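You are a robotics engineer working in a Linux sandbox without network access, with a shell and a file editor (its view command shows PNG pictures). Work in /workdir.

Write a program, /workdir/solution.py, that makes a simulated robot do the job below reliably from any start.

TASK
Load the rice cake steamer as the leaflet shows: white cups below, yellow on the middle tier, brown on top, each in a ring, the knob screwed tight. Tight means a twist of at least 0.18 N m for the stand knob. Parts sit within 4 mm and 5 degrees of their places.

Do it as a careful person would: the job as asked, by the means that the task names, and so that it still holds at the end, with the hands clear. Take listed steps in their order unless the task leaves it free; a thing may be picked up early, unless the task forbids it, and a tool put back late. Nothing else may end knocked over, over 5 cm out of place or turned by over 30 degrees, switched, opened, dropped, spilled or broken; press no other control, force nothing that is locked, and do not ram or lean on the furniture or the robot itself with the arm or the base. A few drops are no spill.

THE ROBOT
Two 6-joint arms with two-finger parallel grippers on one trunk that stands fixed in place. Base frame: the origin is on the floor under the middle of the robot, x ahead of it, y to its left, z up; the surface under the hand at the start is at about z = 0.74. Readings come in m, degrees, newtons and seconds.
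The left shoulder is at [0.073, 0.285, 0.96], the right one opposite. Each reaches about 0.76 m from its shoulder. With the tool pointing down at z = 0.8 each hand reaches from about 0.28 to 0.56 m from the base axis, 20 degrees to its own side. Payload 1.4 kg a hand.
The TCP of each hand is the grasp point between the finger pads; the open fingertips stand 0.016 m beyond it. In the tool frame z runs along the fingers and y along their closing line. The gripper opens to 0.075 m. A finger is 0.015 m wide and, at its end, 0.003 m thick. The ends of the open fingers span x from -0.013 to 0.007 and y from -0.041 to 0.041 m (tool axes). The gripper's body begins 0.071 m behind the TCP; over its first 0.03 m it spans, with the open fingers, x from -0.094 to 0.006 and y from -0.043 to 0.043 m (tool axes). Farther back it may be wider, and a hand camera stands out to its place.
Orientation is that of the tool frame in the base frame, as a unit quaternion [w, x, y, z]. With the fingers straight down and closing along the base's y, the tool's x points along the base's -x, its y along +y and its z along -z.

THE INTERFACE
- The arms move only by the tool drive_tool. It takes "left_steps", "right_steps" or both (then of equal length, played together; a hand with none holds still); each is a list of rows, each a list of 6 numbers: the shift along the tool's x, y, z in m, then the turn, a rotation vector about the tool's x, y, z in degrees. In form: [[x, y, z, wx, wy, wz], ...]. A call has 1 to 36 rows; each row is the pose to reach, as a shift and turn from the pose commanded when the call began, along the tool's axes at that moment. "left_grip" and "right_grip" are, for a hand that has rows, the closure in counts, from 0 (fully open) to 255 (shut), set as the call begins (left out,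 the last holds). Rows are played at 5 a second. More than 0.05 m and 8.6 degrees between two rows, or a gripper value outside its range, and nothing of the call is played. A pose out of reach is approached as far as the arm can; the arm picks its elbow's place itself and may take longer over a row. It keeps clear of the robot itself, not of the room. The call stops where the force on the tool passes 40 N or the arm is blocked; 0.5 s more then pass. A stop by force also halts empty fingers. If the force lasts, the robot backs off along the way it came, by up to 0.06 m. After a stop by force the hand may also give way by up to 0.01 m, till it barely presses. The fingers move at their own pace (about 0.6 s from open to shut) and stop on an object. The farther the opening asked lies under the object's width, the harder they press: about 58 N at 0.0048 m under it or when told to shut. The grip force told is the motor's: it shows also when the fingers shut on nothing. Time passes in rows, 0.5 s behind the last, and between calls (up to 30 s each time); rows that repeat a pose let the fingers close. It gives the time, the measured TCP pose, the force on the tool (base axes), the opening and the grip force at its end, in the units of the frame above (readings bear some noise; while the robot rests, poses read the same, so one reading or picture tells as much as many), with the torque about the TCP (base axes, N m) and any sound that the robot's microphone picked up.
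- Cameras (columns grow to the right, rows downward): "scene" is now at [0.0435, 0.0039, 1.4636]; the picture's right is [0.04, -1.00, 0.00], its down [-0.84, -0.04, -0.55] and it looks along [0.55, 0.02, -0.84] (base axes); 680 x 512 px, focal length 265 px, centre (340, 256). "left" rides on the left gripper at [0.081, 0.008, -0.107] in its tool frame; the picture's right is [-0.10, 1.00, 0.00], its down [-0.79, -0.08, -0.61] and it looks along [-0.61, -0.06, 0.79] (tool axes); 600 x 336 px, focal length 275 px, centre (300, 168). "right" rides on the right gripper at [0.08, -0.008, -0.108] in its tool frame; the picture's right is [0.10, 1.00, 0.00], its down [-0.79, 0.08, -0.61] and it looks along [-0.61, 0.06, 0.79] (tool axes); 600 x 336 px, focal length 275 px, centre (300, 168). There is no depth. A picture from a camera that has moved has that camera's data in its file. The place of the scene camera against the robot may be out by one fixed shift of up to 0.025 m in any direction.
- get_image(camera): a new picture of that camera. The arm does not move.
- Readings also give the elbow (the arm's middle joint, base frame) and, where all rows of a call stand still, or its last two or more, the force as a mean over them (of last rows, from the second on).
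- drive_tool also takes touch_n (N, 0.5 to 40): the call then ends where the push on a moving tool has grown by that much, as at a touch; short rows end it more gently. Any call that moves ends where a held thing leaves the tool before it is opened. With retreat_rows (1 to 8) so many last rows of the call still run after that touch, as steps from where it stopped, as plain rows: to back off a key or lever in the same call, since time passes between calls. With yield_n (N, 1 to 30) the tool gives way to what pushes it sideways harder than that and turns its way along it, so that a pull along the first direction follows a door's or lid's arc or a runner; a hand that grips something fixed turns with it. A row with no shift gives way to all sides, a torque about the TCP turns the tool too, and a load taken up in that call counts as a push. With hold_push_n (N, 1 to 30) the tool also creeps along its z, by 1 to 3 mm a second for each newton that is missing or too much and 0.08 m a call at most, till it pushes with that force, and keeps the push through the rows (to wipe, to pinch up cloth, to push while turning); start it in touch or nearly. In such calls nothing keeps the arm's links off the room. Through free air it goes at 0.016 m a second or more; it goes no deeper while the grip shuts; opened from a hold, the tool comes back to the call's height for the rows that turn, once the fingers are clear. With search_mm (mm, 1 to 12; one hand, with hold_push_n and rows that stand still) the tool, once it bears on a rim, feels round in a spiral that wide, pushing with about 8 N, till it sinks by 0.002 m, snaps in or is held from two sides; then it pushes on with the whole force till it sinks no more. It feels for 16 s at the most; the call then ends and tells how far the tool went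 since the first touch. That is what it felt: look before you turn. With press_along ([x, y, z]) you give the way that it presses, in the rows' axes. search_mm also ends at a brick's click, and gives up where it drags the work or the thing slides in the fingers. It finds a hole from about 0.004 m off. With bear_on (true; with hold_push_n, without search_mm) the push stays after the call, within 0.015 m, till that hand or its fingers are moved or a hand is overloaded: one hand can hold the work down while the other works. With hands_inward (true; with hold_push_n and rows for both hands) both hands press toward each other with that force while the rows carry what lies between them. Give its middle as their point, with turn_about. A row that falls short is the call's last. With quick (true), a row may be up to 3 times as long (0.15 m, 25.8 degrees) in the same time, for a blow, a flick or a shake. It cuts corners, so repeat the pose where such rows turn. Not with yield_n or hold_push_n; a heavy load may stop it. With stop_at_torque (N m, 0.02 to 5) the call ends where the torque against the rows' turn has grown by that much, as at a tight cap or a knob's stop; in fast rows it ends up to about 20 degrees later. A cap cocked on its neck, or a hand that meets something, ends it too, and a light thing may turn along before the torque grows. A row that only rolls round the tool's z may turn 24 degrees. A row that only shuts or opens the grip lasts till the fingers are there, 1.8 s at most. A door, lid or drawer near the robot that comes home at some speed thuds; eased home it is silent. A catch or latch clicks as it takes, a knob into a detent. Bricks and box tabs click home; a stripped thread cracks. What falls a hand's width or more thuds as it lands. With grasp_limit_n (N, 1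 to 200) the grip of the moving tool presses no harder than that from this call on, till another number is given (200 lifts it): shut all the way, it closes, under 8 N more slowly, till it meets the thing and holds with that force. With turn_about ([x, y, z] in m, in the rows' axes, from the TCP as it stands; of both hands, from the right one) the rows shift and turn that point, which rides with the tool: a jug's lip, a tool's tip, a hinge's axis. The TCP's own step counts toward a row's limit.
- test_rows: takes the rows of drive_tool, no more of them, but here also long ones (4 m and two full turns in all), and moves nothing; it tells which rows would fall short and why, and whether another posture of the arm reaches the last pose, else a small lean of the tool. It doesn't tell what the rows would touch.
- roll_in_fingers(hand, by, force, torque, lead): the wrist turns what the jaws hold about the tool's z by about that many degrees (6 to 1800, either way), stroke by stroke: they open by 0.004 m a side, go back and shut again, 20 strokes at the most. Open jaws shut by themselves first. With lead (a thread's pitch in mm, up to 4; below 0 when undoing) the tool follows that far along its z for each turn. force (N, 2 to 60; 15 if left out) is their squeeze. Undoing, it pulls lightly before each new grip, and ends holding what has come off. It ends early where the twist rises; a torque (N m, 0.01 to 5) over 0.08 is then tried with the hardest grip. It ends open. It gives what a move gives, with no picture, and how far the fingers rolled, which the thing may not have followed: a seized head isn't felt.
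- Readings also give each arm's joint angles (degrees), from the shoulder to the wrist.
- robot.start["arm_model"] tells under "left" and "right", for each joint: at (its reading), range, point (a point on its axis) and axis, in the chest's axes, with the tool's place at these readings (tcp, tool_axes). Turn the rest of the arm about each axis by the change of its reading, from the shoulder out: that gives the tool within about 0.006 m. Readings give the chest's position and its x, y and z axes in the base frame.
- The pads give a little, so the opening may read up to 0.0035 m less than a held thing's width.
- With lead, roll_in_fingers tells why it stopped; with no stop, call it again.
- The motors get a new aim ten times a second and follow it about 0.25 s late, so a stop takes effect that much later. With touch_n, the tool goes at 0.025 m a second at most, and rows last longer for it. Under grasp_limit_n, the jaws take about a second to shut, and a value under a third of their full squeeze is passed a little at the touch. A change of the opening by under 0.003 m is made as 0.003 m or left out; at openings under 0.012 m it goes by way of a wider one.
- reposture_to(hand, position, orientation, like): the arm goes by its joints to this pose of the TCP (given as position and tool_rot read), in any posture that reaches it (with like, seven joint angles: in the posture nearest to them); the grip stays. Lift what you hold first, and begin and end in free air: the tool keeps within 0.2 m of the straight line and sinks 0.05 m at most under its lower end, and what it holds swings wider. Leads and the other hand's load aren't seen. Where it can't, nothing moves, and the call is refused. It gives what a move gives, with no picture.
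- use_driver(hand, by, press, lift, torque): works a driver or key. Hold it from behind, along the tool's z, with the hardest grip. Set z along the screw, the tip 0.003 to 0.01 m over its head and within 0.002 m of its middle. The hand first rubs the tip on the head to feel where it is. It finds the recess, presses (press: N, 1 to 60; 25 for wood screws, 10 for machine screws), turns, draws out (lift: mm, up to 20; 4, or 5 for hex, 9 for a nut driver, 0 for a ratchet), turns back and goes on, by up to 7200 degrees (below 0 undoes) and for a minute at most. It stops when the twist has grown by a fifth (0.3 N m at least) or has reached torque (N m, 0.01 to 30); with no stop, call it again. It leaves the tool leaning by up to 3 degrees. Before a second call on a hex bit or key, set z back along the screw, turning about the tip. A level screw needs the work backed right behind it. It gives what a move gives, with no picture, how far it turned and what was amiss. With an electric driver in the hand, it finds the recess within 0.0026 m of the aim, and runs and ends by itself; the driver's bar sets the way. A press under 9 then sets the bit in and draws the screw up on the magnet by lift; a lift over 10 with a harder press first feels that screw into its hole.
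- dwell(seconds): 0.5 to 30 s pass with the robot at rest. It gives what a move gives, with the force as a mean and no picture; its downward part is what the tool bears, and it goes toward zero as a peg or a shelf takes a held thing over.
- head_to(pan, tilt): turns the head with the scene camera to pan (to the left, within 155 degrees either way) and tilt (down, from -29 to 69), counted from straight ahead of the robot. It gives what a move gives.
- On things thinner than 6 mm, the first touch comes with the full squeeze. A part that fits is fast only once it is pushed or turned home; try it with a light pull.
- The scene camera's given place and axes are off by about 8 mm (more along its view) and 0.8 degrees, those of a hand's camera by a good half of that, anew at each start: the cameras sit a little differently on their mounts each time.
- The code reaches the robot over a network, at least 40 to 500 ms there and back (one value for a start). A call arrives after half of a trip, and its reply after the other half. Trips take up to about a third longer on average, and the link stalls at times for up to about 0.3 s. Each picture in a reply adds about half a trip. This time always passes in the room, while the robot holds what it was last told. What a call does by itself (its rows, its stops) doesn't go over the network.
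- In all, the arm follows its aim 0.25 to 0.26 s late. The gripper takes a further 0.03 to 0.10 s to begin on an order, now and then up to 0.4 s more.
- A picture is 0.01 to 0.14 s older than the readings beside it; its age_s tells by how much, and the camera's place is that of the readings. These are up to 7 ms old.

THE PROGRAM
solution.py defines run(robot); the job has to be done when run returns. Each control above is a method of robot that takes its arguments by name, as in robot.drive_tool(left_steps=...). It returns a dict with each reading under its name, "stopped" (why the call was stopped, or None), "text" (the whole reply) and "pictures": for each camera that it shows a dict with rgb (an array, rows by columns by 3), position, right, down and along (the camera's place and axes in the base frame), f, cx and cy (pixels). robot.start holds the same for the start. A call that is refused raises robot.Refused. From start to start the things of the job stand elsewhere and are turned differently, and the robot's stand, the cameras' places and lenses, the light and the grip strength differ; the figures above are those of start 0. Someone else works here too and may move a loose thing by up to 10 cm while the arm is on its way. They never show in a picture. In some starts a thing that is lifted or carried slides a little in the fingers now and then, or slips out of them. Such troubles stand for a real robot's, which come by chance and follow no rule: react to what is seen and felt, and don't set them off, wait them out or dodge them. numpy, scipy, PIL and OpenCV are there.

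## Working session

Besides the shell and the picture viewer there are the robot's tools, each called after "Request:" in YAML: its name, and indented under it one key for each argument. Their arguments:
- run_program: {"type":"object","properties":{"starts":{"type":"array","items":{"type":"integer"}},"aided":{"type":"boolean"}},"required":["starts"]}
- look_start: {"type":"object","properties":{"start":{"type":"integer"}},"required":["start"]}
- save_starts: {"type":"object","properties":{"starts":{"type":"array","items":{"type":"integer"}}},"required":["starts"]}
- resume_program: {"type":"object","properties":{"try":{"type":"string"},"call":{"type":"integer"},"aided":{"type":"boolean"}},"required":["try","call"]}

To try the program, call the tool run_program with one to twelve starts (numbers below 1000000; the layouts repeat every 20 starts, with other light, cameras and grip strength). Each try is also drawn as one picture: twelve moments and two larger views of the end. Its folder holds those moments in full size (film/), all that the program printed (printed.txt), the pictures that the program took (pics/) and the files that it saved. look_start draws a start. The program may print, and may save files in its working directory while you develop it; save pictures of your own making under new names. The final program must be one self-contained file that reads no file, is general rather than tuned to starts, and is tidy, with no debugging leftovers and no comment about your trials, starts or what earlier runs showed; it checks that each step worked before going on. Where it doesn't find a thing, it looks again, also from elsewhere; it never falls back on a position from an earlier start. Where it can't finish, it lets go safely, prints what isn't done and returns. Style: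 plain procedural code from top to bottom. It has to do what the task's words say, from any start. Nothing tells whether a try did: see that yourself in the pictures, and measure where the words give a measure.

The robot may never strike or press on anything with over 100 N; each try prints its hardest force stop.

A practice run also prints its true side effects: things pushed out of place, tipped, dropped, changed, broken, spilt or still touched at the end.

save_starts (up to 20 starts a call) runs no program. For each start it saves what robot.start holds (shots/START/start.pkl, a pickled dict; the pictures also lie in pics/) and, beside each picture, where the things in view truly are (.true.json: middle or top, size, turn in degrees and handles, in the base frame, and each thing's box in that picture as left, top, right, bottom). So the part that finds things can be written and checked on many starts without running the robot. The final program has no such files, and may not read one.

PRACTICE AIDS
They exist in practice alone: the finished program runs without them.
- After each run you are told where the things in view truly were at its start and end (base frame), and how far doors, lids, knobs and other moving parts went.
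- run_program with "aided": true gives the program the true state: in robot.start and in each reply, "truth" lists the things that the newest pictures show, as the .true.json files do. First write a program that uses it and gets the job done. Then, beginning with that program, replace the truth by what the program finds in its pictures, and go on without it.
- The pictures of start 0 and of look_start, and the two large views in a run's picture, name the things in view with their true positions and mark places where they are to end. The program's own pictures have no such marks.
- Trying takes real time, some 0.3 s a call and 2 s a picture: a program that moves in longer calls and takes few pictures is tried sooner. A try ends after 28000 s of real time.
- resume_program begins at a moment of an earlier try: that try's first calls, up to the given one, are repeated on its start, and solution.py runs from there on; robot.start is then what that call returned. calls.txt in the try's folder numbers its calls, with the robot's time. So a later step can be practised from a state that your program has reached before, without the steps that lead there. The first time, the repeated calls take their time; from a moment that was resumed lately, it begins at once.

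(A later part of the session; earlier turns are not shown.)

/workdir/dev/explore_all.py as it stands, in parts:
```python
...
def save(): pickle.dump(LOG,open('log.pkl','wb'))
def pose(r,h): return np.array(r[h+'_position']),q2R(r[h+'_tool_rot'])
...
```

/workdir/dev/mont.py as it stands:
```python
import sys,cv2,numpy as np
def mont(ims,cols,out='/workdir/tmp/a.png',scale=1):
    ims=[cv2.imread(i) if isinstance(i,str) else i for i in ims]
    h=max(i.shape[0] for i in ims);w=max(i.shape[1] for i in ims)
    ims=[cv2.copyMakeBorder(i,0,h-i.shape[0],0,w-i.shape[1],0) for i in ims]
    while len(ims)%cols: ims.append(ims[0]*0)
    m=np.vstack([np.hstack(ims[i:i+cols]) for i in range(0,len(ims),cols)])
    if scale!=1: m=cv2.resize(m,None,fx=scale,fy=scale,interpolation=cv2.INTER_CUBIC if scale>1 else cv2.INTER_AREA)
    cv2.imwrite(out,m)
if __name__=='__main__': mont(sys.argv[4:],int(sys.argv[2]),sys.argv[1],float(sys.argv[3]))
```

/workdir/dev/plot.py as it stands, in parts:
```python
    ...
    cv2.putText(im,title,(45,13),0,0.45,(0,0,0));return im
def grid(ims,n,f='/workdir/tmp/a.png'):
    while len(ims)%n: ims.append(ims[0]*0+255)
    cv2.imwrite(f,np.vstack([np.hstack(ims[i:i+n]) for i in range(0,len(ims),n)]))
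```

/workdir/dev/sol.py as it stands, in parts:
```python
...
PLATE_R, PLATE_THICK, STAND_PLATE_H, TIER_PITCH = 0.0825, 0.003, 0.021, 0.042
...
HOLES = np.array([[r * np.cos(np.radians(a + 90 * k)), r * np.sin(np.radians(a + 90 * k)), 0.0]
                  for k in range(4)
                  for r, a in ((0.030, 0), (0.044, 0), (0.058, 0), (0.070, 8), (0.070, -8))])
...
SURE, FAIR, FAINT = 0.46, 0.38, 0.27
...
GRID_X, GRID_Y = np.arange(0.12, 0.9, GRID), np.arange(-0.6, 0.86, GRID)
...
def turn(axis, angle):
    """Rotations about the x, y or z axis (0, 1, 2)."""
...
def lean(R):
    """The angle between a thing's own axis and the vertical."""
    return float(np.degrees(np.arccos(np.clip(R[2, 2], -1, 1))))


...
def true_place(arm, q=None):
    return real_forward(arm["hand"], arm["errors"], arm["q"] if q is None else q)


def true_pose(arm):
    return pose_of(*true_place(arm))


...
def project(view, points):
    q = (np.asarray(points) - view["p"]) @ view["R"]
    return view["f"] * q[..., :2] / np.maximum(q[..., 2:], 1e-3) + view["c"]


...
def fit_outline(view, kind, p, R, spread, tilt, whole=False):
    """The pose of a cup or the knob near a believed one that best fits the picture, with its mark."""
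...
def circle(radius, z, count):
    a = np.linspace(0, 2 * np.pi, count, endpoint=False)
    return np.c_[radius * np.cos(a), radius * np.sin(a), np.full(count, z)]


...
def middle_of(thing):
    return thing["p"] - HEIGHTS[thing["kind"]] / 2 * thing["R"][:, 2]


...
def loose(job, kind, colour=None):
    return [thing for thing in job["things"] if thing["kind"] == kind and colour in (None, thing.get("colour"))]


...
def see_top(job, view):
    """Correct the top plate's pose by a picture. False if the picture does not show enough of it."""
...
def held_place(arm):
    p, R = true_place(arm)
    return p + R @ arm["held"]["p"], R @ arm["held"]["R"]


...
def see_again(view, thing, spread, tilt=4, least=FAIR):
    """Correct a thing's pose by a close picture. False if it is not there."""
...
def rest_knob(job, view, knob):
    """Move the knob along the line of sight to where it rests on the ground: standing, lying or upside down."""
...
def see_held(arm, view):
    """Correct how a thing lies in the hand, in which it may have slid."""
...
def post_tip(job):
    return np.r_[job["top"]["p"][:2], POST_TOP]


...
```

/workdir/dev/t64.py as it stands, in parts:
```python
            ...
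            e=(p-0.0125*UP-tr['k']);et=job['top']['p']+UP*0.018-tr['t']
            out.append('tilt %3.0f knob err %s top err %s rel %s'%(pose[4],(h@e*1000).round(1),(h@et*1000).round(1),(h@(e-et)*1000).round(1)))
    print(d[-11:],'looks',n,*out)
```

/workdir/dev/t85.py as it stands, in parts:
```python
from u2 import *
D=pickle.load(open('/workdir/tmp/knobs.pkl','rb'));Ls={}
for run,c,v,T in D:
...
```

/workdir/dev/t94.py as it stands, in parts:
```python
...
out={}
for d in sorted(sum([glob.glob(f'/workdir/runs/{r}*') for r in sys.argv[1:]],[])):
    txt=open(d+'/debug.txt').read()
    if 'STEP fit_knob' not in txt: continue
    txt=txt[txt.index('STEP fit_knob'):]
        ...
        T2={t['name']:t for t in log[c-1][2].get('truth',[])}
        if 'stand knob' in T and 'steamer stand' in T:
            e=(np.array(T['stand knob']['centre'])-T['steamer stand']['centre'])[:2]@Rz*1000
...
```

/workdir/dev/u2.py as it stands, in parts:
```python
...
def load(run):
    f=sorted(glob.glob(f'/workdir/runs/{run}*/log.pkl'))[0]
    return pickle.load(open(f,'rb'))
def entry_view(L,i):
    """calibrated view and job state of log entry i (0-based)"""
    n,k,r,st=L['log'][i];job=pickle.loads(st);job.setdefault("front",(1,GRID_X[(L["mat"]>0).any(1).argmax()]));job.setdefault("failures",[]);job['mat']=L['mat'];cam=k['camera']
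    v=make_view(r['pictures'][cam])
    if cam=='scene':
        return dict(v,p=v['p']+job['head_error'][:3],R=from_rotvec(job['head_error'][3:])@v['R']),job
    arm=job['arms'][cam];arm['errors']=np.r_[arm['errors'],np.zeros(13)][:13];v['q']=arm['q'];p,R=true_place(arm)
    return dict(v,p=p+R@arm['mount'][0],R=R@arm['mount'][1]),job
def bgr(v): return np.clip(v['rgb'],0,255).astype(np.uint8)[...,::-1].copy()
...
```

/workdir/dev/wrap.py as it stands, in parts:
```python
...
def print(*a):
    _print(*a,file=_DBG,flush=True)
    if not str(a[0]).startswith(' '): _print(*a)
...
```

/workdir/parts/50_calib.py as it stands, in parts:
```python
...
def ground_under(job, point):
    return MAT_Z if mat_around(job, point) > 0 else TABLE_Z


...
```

```bash
cd /workdir/dev; cat > t95.py <<'E'
from u2 import *
import re
ims=[]
for run in sys.argv[1:]:
    L=load(run);txt=open(f'/workdir/runs/{run}/debug.txt').read();txt=txt[txt.index('STEP fit_knob'):]
    cs=[int(c) for c in re.findall(r'\[(\d+)\] see_again held',txt)]
    c0=[int(c) for c in re.findall(r'\[(\d+)\] see_again  True',txt)][-1]
    v0,j0=entry_view(L,c0-1);k0=dict(loose(j0,'knob')[0]);see_again(v0,k0,0.004);k1=dict(k0);rest_knob(j0,v0,k1)
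    T={t['name']:t for t in L['log'][c0-1][2]['truth']}
    print(run,'pre-grip err fit',((middle_of(k0)-T['stand knob']['centre'])*1000).round(1),'rested',((middle_of(k1)-T['stand knob']['centre'])*1000).round(1), 'knob in tool',((k1['p']-true_place(j0['arms']['left'])[0])@true_place(j0['arms']['left'])[1]*1000).round(1))
    v,job=entry_view(L,cs[0]-1);arm=job['arms']['left'];h0=arm['held']['p'].copy();see_held(arm,v);see_top(job,v)
    T={t['name']:t for t in L['log'][cs[0]-1][2]['truth']}
    p,R=held_place(arm);Rz=turn(2,true_pose(arm)[3])
    print('  held',(h0*1000).round(1),(arm['held']['p']*1000).round(1),'knob err',((middle_of({'kind':'knob','p':p,'R':R})-T['stand knob']['centre'])@Rz*1000).round(1),'stand err',((job['top']['p']-np.r_[T['steamer stand']['centre'][:2],0.855])@Rz*1000).round(1),'cam',v['p'].round(3))
    im=cv2.resize(bgr(v),None,fx=2,fy=2,interpolation=cv2.INTER_CUBIC)
    def dots(P,col):
        for u in project(v,P): cv2.circle(im,(int(u[0]*2+.5),int(u[1]*2+.5)),1,col,-1)
    dots(p+circle(0.01235,0,24)@R.T,(0,255,0));dots(p+circle(0.0145,-0.016,24)@R.T,(0,255,255))
    dots(job['top']['p']+HOLES@job['top']['R'].T,(0,0,255));dots(job['top']['p']+circle(PLATE_R,0,60),(255,0,255));dots(post_tip(job)+circle(0.004,0,8),(255,255,0))
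    ims.append(im[:,250:950])
cv2.imwrite('/workdir/tmp/a.png',np.vstack([np.hstack(ims[i:i+2]) for i in range(0,len(ims)-1,2)]))
E
python3 t95.py 048_start177 048_start163 047_start160 048_start179
```

```text
048_start177 pre-grip err fit [-0.3  1.4 -0.8] rested [-4.4  2.   0.5] knob in tool [-5.9  0.  -7.3]
  held [-6.2 -0.1 -7.3] [-3.9  1.  -3.5] knob err [-7.   1.4  1.3] stand err [-1.6 -0.1  0.3] cam [0.446 0.129 0.987]
048_start163 pre-grip err fit [ 1.   0.8 -1.6] rested [-4.1  4.   0.5] knob in tool [-9.   2.2 -5.4]
  held [-5.3 -0.1 -6.1] [-5.4 -0.3 -5.8] knob err [-7.7  0.3  1.3] stand err [ 0.2  1.  -1.2] cam [0.464 0.134 0.987]
047_start160 pre-grip err fit [-1.7  2.7  0.5] rested [-1.7  2.7  0.5] knob in tool [-5.5 -0.6 -5.3]
  held [-6.7 -0.1 -4.7] [-7.3  0.1 -4.7] knob err [-1.4  0.5  0.5] stand err [1.2 0.2 0.4] cam [0.413 0.069 0.998]
048_start179 pre-grip err fit [-0.2  0.8 -1.1] rested [-2.9  1.4  0.5] knob in tool [-9.2 -0.9 -5.5]
  held [-2.1  1.6 -5.6] [ 0.   1.2 -8.6] knob err [-5.4  0.8  5.4] stand err [ 0.3 -0.5 -0.3] cam [0.204 0.254 0.941]
```

View /workdir/tmp/a.png

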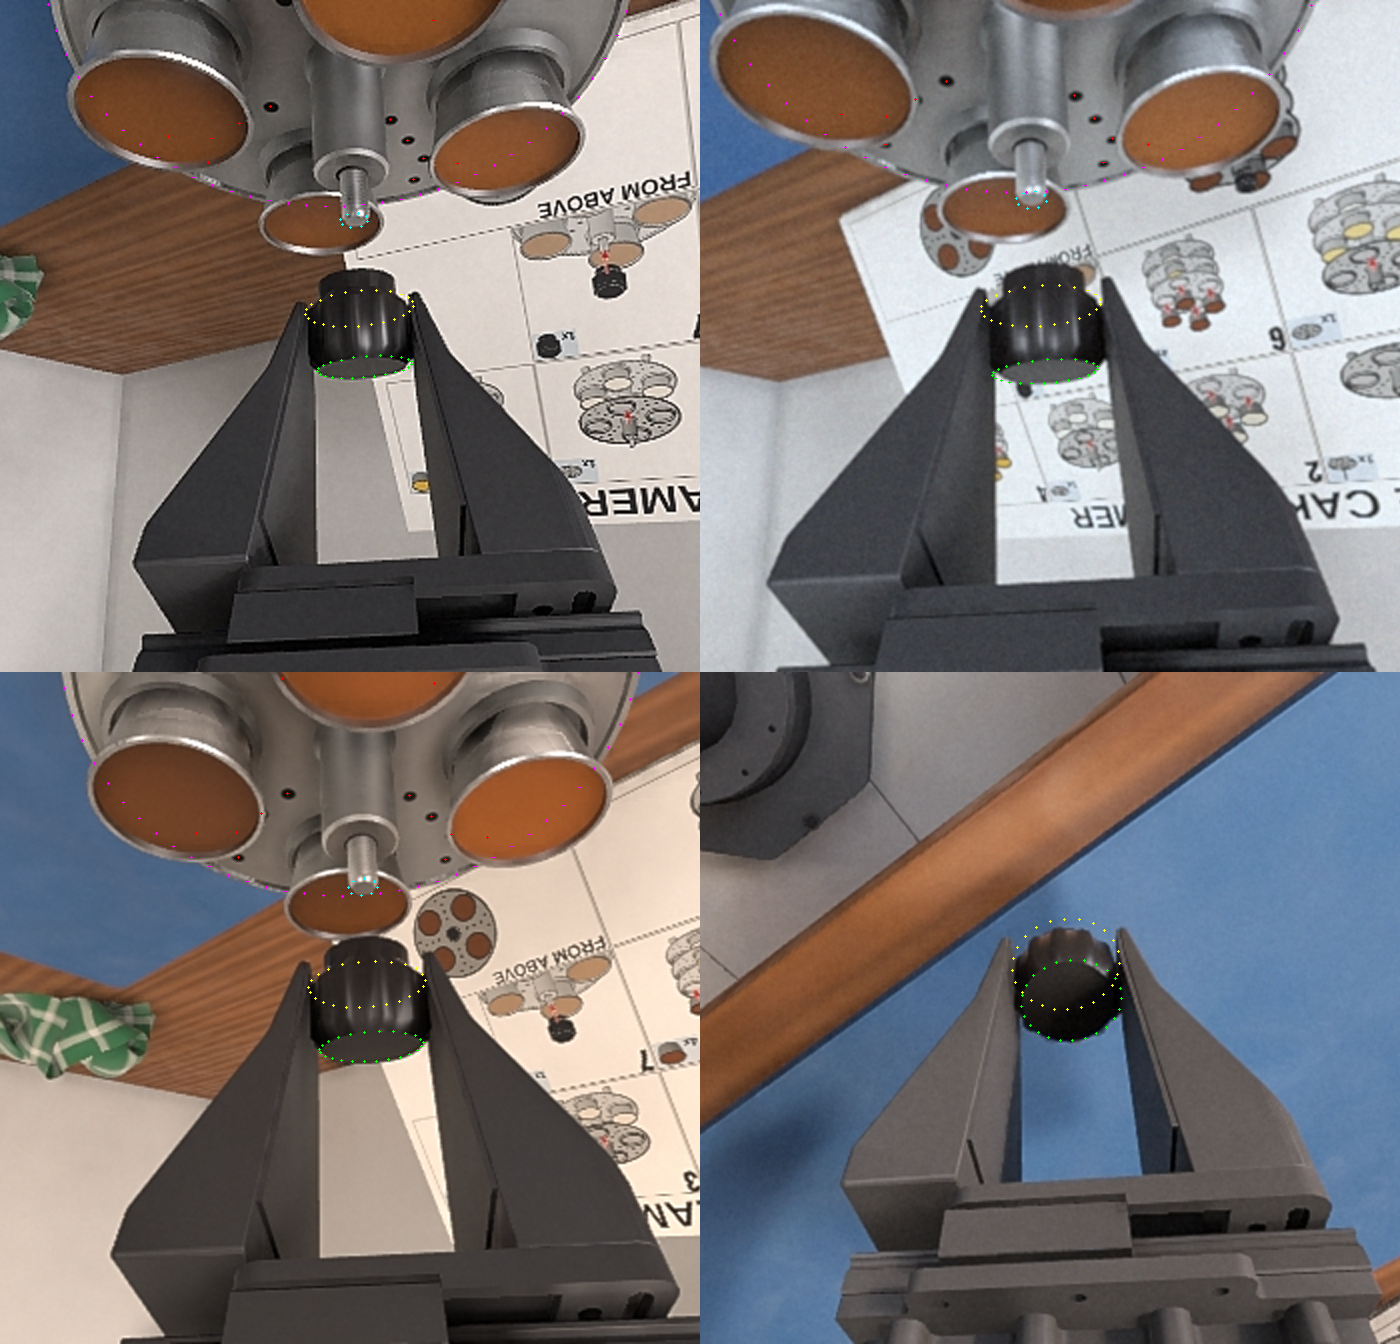

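```bash
cd /workdir; cat parts/25_rims.py; sed -n '/^def few_holes/,/^def /p' parts/20_cam.py
```

```text
def edge_fields(view):
    """The picture's sharp colour edges as doubled-angle vectors, weak ones raised: as they are, and softened."""
    if "edges" not in view:
        fine, broad = [[cv2.Scharr(cv2.GaussianBlur(np.sqrt(view["rgb"] / view["rgb"].mean() + 0.05), (0, 0), blur),
                                   cv2.CV_32F, i, 1 - i, scale=1 / 32) for i in (1, 0)] for blur in (0.5, 2.5)]
        size, broad_size = [np.sqrt((gx * gx + gy * gy).sum(2)) + 1e-6 for gx, gy in (fine, broad)]
        sharp = np.maximum(size - 0.8 * broad_size, 0)
        sharp /= np.hypot(cv2.dilate(sharp, disc(1)), 0.025)
        gx, gy = fine
        field = np.dstack([(gx * gx - gy * gy).sum(2), 2 * (gx * gy).sum(2)]) * (sharp / size ** 2)[..., None]
        view["edges"] = field, 1.5 * cv2.GaussianBlur(field, (0, 0), 1.8)
    return view["edges"]


def edge_marks(view, point, along, half, soft):
    """How well the picture shows lines of some half width at points (camera axes) that run along given ways.

    Gives a mark for each point and the length that its way has in the picture.
    """
    depth = np.maximum(point[2], 0.02)
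    u, v = point[:2] / depth
    nx, ny = along[1] - v * along[2], u * along[2] - along[0]
    length = np.hypot(nx, ny) + 1e-9
    nx, ny, half = nx / length, ny / length, np.maximum(view["f"] * half / depth, 0.5)
    u, v = view["f"] * u + view["c"][0], view["f"] * v + view["c"][1]
    field = edge_fields(view)[int(soft)]
    edge = sum(sample(field, np.dstack([u + side * half * nx, v + side * half * ny])) for side in (-1, 1))
    return (edge[..., 0] * (nx * nx - ny * ny) + edge[..., 1] * 2 * nx * ny) / 2, length


def rim_frames(view, centres, axes):
    """Round things in the camera's axes: their centres and axes, the radius across the view and the one along it."""
    c = ((centres - view["p"]) @ view["R"]).astype(np.float32)
    n = np.broadcast_to(axes @ view["R"], c.shape).astype(np.float32)
    a = np.cross(c + np.float32([1e-4, 0, 0]), n)
    a /= np.linalg.norm(a, axis=1)[:, None]
    return [x.T[..., None] for x in (c, n, a, np.cross(n, a))]


def outline_marks(view, kind, centres, axes, soft=False, spokes=48):
    """How well the picture shows a cup or the knob with its top at each of these centres: its rim and its sides."""
    radius, half, (upper, first), (lower, last), weight = OUTLINES[kind]
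    c, n, a, b = rim_frames(view, centres, axes)
    width = np.clip(-(n * c).sum(0) / np.linalg.norm(c, axis=0), 0.1, 1)
    angle = (np.arange(spokes, dtype=np.float32) + 0.5) * 2 * np.pi / spokes
    angle = np.arctan2(np.sqrt(width) * np.sin(angle), np.cos(angle))
    cos, sin = np.cos(angle), np.sin(angle)
    rim = edge_marks(view, c + radius * (cos * a + sin * b), cos * b - sin * a, half, soft)[0].mean(1)
    side, down = np.repeat(np.float32([-1, 1]), 5), np.tile(np.linspace(0, 1, 5, dtype=np.float32), 2)
    slant = side * a * (lower - upper) - n * (last - first)
    wall = edge_marks(view, c + side * a * upper - n * first + down * slant, slant, 0, soft)[0].mean(1)
    return rim + np.clip(weight - width[:, 0], 0, 0.35) * (wall - rim)


def whole_parts(view, centres, axes, soft, spokes):
    """Marks and lengths along all that is in sight of a cup's rim, its foot and its two sides."""
    c, n, a, b = rim_frames(view, centres, axes)
    away, share = (n * c).sum(0), (np.arange(spokes, dtype=np.float32) + 0.5) / spokes
    limb = np.arccos(np.clip((away * (CUP_R - FOOT_R) / CUP_H - CUP_R) / ((b * c).sum(0) + 1e-6), -1, 1))
    parts = []
    for radius, depth, hidden in ((CUP_R - 0.0004, 0, limb * (away > 0)), (FOOT_R, CUP_H, limb * (away < CUP_H))):
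        angle = hidden + 2 * (np.pi - hidden) * share
        parts.append(edge_marks(view, c - depth * n + radius * (np.cos(angle) * b + np.sin(angle) * a),
                                radius * 2 * (np.pi - hidden) * (np.cos(angle) * a - np.sin(angle) * b), 0, soft))
    for side in (-1, 1):
        out = np.cos(limb) * b + side * np.sin(limb) * a
        slant = out * (FOOT_R - CUP_R + 0.001) - n * CUP_H
        parts.append(edge_marks(view, c + out * (CUP_R - 0.001) + share * slant, 1.5 * slant * np.sin(limb), 0, soft))
    return np.array(parts).transpose(1, 0, 2, 3)


def whole_knob(view, centres, axes, soft, spokes):
    """How well the picture shows the knob's silhouette, and its flat top or its hub and bore, whichever is in sight."""
    c, n, a, b = rim_frames(view, centres - KNOB_H / 2 * axes, axes)
    angle = np.linspace(0, 2 * np.pi, 2 * spokes, endpoint=False, dtype=np.float32)
    sight, cos, sin = c / np.linalg.norm(c, axis=0), np.cos(angle), np.sin(angle)
    away, along, reach = (n * sight).sum(0), np.cross(sight, a, axis=0), 0
    for radius, depth in zip(KNOB_RADII.tolist(), KNOB_DEPTHS.tolist()):
        thin, offset = np.maximum(radius * abs(away), 0.0012), (KNOB_H / 2 - depth) * (n * along).sum(0)
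        square, half = (cos / radius) ** 2 + (sin / thin) ** 2, offset * sin / thin ** 2
        root = half ** 2 - square * ((offset / thin) ** 2 - 1)
        reach = np.maximum(reach, (root > 0) * (half + np.sqrt(abs(root))) / square)
    outline = c + reach * (cos * a + sin * along)
    silhouette = edge_marks(view, outline, np.roll(outline, 1, 2) - np.roll(outline, -1, 2), 0, soft)[0].mean(1)
    face = c - np.sign(away) * KNOB_H / 2 * n
    end = [edge_marks(view, face + radius * (cos * a + sin * b), cos * b - sin * a, 0, soft)[0].mean(1)
           for radius in (np.where(away > 0, HUB_R, KNOB_RADII[0]), POST_R)]
    return silhouette + 0.3 * abs(away[:, 0]) * (end[0] + np.sign(away[:, 0]) * end[1] - silhouette)


def whole_marks(view, kind, centres, axes, soft=False, spokes=24):
    """How well the picture shows the whole outline of a cup or the knob in each of these poses."""
    if kind == "knob":
        return whole_knob(view, centres, axes, soft, spokes)
    marks, lengths = whole_parts(view, centres, axes, soft, spokes)
    return np.minimum((marks * lengths).sum((0, 2)) / lengths.sum((0, 2)), marks[0].mean(1) + 0.08)


def part_marks(view, cup):
    """How well the picture shows a cup's rim, its foot and each of its sides."""
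    return whole_parts(view, cup["p"][None], cup["R"][None, :, 2], False, 24)[0].mean((1, 2))


def axes_along(axis):
    """The axes of a thing that leans so that its own vertical is this axis."""
    pivot = np.cross(UP, axis)
    return from_rotvec(pivot / (np.linalg.norm(pivot) + 1e-12) * np.degrees(np.arccos(np.clip(axis[2], -1, 1))))


def facing(view, centres, axes):
    """How squarely things turn their tops to the camera: 1 from straight above, 0 from the side."""
    sight = view["p"] - centres
    return (sight * axes).sum(-1) / np.linalg.norm(sight, axis=-1)


def shows_batter(view, p, R, least=SIDE_ON):
    """Whether a cup in this pose stands, and lets the camera look into it."""
    return lean(R) <= FALLEN and facing(view, p, R[:, 2]) > least


def fit_outline(view, kind, p, R, spread, tilt, whole=False):
    """The pose of a cup or the knob near a believed one that best fits the picture, with its mark."""
    rng, scale = np.random.default_rng(0), np.r_[np.broadcast_to(spread, 3), [np.radians(tilt)] * 2]
    whole = whole or lean(R) > FALLEN or kind == "cup" and not shows_batter(view, p, R)
    marks = whole_marks if whole else outline_marks

    def poses(x):
        axes = R[:, 2] + (x * scale)[:, 3:] @ R[:, :2].T
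        return p + (x * scale)[:, :3], axes / np.linalg.norm(axes, axis=1)[:, None]

    x = rng.normal(size=(3000, 5)) * rng.choice([0.3, 1.0], (3000, 1))
    for step in range(22):
        soft = step < 3 and np.linalg.norm(p - view["p"]) < 0.5
        doubt = 0.012 * np.log1p(6 * x ** 2).sum(1) + 0.05 * np.maximum(abs(x) - 2.5, 0).sum(1)
        x = x[np.argsort(doubt - marks(view, kind, *poses(x), soft))[:80 - 3 * step]]
        a, b, c = x[rng.integers(len(x), size=(3, 350))]
        bred = a + rng.uniform(0.1, 0.7, (350, 1)) * (b - c)
        x = np.vstack([x, bred + 0.2 * 0.85 ** step * rng.normal(size=a.shape)])
    centres, axes = poses(x[:1])
    return {"kind": kind, "p": centres[0], "R": axes_along(axes[0]), "mark": marks(view, kind, centres, axes)[0]}


def few_holes(view, plate):
    """The small shift of a plate on which two or more of its steam holes agree, or None."""
    gaps = (dark_spots(view, plate["p"], plate["R"], 0.085)[0][:, None] - HOLES[:, :2]).reshape(-1, 2)
    gaps = gaps[np.linalg.norm(gaps, axis=1) < 0.004]
    agreeing = max((gaps[np.linalg.norm(gaps - gap, axis=1) < 0.0015] for gap in gaps), key=len, default=[])
    return agreeing.mean(0) if len(agreeing) >= 2 else None


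def finger_outline():
```

```bash
cd /workdir/dev; cat > t96.py <<'E'
# gather knob cases: the hover view, the grip view, the first view over the post
from u2 import *
import re,os
cases=[]
for d in sorted(sum([glob.glob(f'/workdir/runs/{r}*') for r in ('034','038','043','047','048')],[])):
    txt=open(d+'/debug.txt').read()
    if 'STEP fit_knob' not in txt: continue
    txt=txt[txt.index('STEP fit_knob'):]
    m=re.search(r'\[(\d+)\] see_again held \S+ .*\n\s+\[\1\] see_top True',txt)
    if not m: continue
    c=int(m.group(1));pre=[int(x) for x in re.findall(r'\[(\d+)\] see_again  True',txt[:m.start()])][-2:]
    L=load(os.path.basename(d));row={'run':d[-12:]}
    for name,i in (('hover',pre[0]),('grip',pre[1]),('post',c)):
        v,job=entry_view(L,i-1);T={t['name']:t for t in L['log'][i-1][2]['truth']}
        v={k:x for k,x in v.items() if k!='edges'};row[name]=(v,{k:x for k,x in job.items() if k!='mat'},T)
    hand=L['log'][c-1][1]['camera'];row['hand']=hand
    # the motor angles when the fingers had shut
    g=next(i for i in range(pre[1],c) if L['log'][i][1].get(hand+'_grip')==255)
    row['ground']=ground_under(job,row['grip'][2]['stand knob']['centre'])
    cases.append(row)
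pickle.dump(cases,open('/workdir/tmp/knobs.pkl','wb'));print(len(cases))
E
python3 t96.py; cat > t97.py <<'E'
from u2 import *
cases=pickle.load(open('/workdir/tmp/knobs.pkl','rb'))
res=[]
for row in cases:
    v,job,T=row['post'];arm=job['arms'][row['hand']];pose=true_pose(arm);Rz=turn(2,pose[3])
    if 'steamer stand' not in T or 'stand knob' not in T or arm['held'] is None: continue
    see_top(job,v)
    true=(np.array(T['stand knob']['centre'])-T['steamer stand']['centre'])[:2]
    def err(k): return (((middle_of(k)-job['top']['p'])[:2]-true)@Rz[:2,:2]*1000)
    p,R=held_place(arm);k0={'kind':'knob','p':p,'R':R}
    k1=dict(k0);see_again(v,k1,0.003,6,FAINT)
    k2=fit_outline(v,'knob',k1['p'],k1['R'],0.004,4,whole=True)
    # pre-grip
    out=[]
    for name in ('hover','grip'):
        v0,j0,T0=row[name];a0=j0['arms'][row['hand']];R0=turn(2,true_pose(a0)[3]);t0=np.array(T0['stand knob']['centre'])
        k=dict(loose(j0,'knob')[0]);see_again(v0,k,0.004);kr=dict(k);rest_knob(dict(j0,mat=np.full((len(GRID_X),len(GRID_Y)),row['ground']-0.745)),v0,kr)
        kw=fit_outline(v0,'knob',k['p'],k['R'],0.004,2,whole=True)
        out+=[((middle_of(x)-t0)@R0*1000)[0] for x in (k,kr,kw)]
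    r=[pose[4],err(k0)[0],err(k1)[0],err(k2)[0],k2['mark'],err(k1)[1],err(k2)[1],*out];res.append(r)
    print(row['run'],np.round(r,1))
res=np.array(res);np.save('/workdir/tmp/res.npy',res)
print('tilt held0 held1 whole mark y1 y2 | hover fit rest whole | grip fit rest whole');print(res.mean(0).round(1));print(res.std(0).round(1))
E
python3 t97.py
```

```text
51
/034_start68 [10.2 -1.7 -1.8 -0.8  0.5  0.1  0.  -3.4 -3.3 -2.4 -4.5 -4.3 -3.6]
/034_start69 [-15.    1.3   0.7   0.4   0.4   0.5   0.2  -1.1  -1.4  -0.6  -0.   -1.2  -0.5]
/034_start70 [15.4  0.8  1.1 -0.1  0.5  0.3 -0.5  2.6 -2.3  2.5  2.2 -2.4  2.1]
/034_start71 [10.3  0.4 -0.4 -2.4  0.5 -0.7 -0.6 -0.9 -1.4  0.1 -1.  -2.5 -0.4]
/034_start72 [10.  -0.1 -0.5  0.6  0.5  0.2  0.1  0.3 -0.1  1.1  0.7 -0.7  0.8]
/034_start73 [ 5.1  1.8  1.1  1.   0.5 -0.4 -0.1  0.1 -0.8  1.3  1.9 -1.2  2.2]
/034_start74 [10.3  1.4  1.4  1.4  0.5 -0.9 -1.   0.7 -0.1  3.3  1.6 -0.9  2.3]
/034_start76 [20.3 -0.3  0.   0.4  0.5  0.1  0.2  0.6  1.   2.5  1.6 -0.4  3.1]
/034_start77 [20.3  0.2  1.1  0.4  0.4  0.2  0.1 -0.9 -0.4  0.1 -0.4 -2.5  0.6]
/034_start78 [15.2 -3.1 -1.7 -1.   0.6  0.6  0.6  0.2  0.5  1.6  0.5 -1.6  1.1]
/034_start79 [20.6  0.6  1.   0.7  0.5 -0.3 -0.5  3.6  0.8  2.2  0.3 -1.5  0.2]
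038_start106 [25.2 -3.9 -3.4 -1.1  0.6 -1.1 -1.3  1.   0.8  2.5  1.5 -0.9  2. ]
038_start115 [25.2 -2.8 -2.2 -1.8  0.6 -0.6 -0.6 -0.8 -0.7  0.1 -1.3 -1.7 -0.9]
038_start117 [20.1 -3.7 -0.5  0.7  0.6  0.9  0.4  1.5  0.4  2.9  1.  -1.7  2.2]
/038_start60 [30.  -6.3 -1.8 -0.7  0.6  0.9  0.8 -0.8 -1.4  1.  -0.9 -3.8  0.1]
/038_start70 [15.2 -3.5 -3.2 -2.   0.5 -0.4 -0.4 -1.4 -1.9  0.5 -1.6 -2.2 -0.5]
/038_start74 [10.1 -1.2  1.4  1.7  0.5 -0.8 -0.9  2.   0.7  3.   2.7  0.2  3.2]
/038_start78 [15.4 -2.6 -1.4 -0.2  0.5  0.4  0.2 -4.8 -4.8 -3.2 -5.3 -6.1 -3.9]
/038_start81 [20.7 -3.4 -1.8 -1.2  0.6 -0.4 -0.5  1.  -0.5  1.2 -2.  -2.5 -0.8]
/038_start82 [15.  -4.  -1.4 -0.5  0.6  0.7  0.8  0.4  0.1  2.6 -0.6 -1.3  0.8]
/038_start83 [25.3 -4.5 -1.7 -0.7  0.5  0.2  0.1  2.4 10.1  1.5  0.3 13.5 -0.2]
/038_start87 [ 5.1 -1.2 -1.   0.6  0.5  0.9  0.7 -0.3  0.3  0.8 -0.7 -0.5  0.3]
/038_start90 [15.1 -2.7 -1.7  0.4  0.5  0.4  0.3 -1.  -0.8  0.6  0.1 -2.5  0.8]
043_start140 [30.2 -5.8 -0.7 -0.   0.6 -0.3 -0.3 -0.9 -1.   0.7 -0.  -4.2  0.8]
043_start141 [20.  -3.4  0.3  0.9  0.6 -0.4 -0.5  4.5  1.3  5.1  0.9 -0.6  2.8]
043_start142 [14.7 -1.2 -1.4 -1.2  0.5  0.3  0.4  0.1  0.4  0.6  0.4 -0.2  0.9]
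043_start143 [25.2 -3.3 -2.8 -1.7  0.6  0.1  0.1 -0.  -0.6  0.8 -1.1 -2.6 -0.8]
043_start144 [ 4.8 -2.4 -1.6  0.6  0.4 -0.1 -0.2  0.8 -0.2  1.6  1.  -0.4  2.2]
043_start145 [15.  -3.1 -2.5  0.9  0.5 -0.2 -0.7 -2.1 -1.6 -0.6 -2.9 -3.8 -2.1]
043_start146 [25.3 -2.9 -1.3 -0.1  0.6  0.9  0.9  0.2  0.3  1.8  0.1 -1.5  0.7]
043_start147 [ 5.3 -2.3 -1.7  0.1  0.5 -0.9 -0.9  1.7  1.9  2.3  2.3  1.7  3.5]
043_start148 [10.1 -1.2 -1.1  0.7  0.6 -0.4 -0.6 -3.6 -3.9 -2.5 -4.  -3.8 -2.8]
043_start149 [-24.6  -1.6  -1.3  -0.5   0.4   0.3   0.4  -1.9  -2.4  -1.3  -2.9  -3.1  -2.3]
043_start150 [15.1 -3.3 -2.8 -0.6  0.5  0.2  0.2  1.1  0.9  2.2  0.6 -0.7  2.1]
047_start160 [30.  -2.9 -2.6 -2.4  0.5  0.3  0.4 -1.5 -2.  -1.4 -3.2 -3.2 -3.2]
047_start161 [19.8 -1.9 -0.2  0.4  0.5 -0.3 -0.4 -0.1 -0.9  0.5 -2.3 -2.6 -1.1]
047_start163 [25.1 -3.2 -1.3 -0.8  0.6  0.7  0.7  2.6 -0.5  1.7  2.1 -2.4  0.3]
047_start171 [ 9.9 -2.3 -2.3 -1.3  0.5 -0.4 -0.5 -3.4 -3.  -2.5 -4.1 -3.7 -2.7]
047_start172 [10.1 -1.3 -1.7 -0.6  0.5 -0.3 -0.3  0.  -0.7  0.5  1.2 -0.9  1. ]
047_start173 [ 5.  -2.3 -1.4  1.1  0.5  0.  -0.1 -1.3 -2.3 -0.4 -2.5 -3.2 -0.1]
047_start174 [10.1 -0.9  0.3  1.1  0.5  0.1 -0.1  0.1 -0.5  0.8 -0.7 -1.4  0.2]
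047_start175 [25.1 -3.1 -2.2 -1.5  0.6  0.5  0.5 -0.1 -1.   0.2 -1.3 -2.5 -1.4]
047_start177 [20.1 -2.  -0.6 -0.5  0.6  0.1  0.1 -0.4 -0.4  0.3 -0.9 -1.7 -0.7]
047_start178 [20.1 -3.4 -1.1 -0.4  0.6 -0.3 -0.3  4.  -0.6  2.4  1.  -2.7  0.4]
047_start179 [20.1 -2.4 -1.6 -0.3  0.5 -0.2 -0.2 -1.4 -1.6  0.  -1.1 -2.6 -0.1]
048_start162 [ 9.9 -2.4 -1.9 -1.2  0.5 -0.6 -0.6 -0.4  0.1  1.6 -1.8 -1.3  0.3]
048_start163 [34.7 -7.8 -7.9 -0.8  0.6 -0.7 -0.3  0.9 -0.4  1.9  0.5 -5.6  0.2]
048_start176 [20.4 -3.6 -0.9  0.3  0.5 -0.2 -0.2  0.8  0.4  2.7  1.5 -1.   2.4]
048_start177 [35.1 -5.4 -5.4 -1.4  0.6  1.5  0.9 -0.5 -0.5  0.  -0.4 -4.5 -1.9]
048_start178 [25.  -2.3 -1.2  0.4  0.5 -0.3 -0.2 -1.7 -1.7  0.7 -1.6 -3.2 -0.9]
048_start179 [25.2 -3.8 -2.4 -1.2  0.6  0.5  0.5 -0.6 -0.7  0.8 -0.4 -3.1 -0.5]
tilt held0 held1 whole mark y1 y2 | hover fit rest whole | grip fit rest whole
[16.3 -2.3 -1.3 -0.3  0.5  0.  -0.1 -0.  -0.5  0.9 -0.5 -1.8  0.2]
[10.7  1.9  1.6  1.   0.1  0.5  0.5  1.8  2.   1.6  1.8  2.6  1.8]
```

```bash
cd /workdir/dev; python3 - <<'E'
import numpy as np
r=np.load('/workdir/tmp/res.npy')[11:];r=r[r[:,11]<10]
for n,x in (('rest',r[:,1]),('fit',r[:,1]+r[:,10]-r[:,11]),('whole',r[:,1]+r[:,12]-r[:,11])): print(n,x.mean().round(1),x.std().round(1),x.min().round(1),x.max().round(1))
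E
cat > t98.py <<'E'
from u2 import *
cases=pickle.load(open('/workdir/tmp/knobs.pkl','rb'))
res=[]
for row in cases:
    v,job,T=row['post'];arm=job['arms'][row['hand']]
    if 'stand knob' not in T or arm['held'] is None: continue
    p,R=held_place(arm);k1={'kind':'knob','p':p,'R':R};see_again(v,k1,0.003,6,FAINT)
    k2=fit_outline(v,'knob',k1['p'],k1['R'],0.004,4,whole=True)
    k3=fit_outline(v,'knob',k1['p'],k1['R'],0.004,2,whole=True)
    k4=dict(k2);see_again(v,k4,0.003,6,FAINT);k5=fit_outline(v,'knob',k4['p'],k4['R'],0.004,4,whole=True)
    res.append([T['stand knob']['tilt'],lean(R),lean(k1['R']),lean(k2['R']),lean(k3['R']),lean(k5['R']),1000*np.linalg.norm(k2['p']-k3['p']),1000*np.linalg.norm(k5['p']-k2['p'])])
res=np.array(res);print(res.mean(0).round(2),res.max(0).round(1));print(abs(res[:,1:6]-res[:,:1]).mean(0).round(2))
E
python3 t98.py
```

```text
rest -3.0 1.4 -7.8 -0.9
fit -1.4 1.1 -3.5 1.3
whole -0.7 1.0 -2.8 1.9
[0.71 2.73 3.14 2.93 2.99 2.87 0.12 0.29] [ 5.   8.7 13.6 13.4 13.5 13.6  0.5  0.9]
[2.22 2.59 2.45 2.48 2.37]
```

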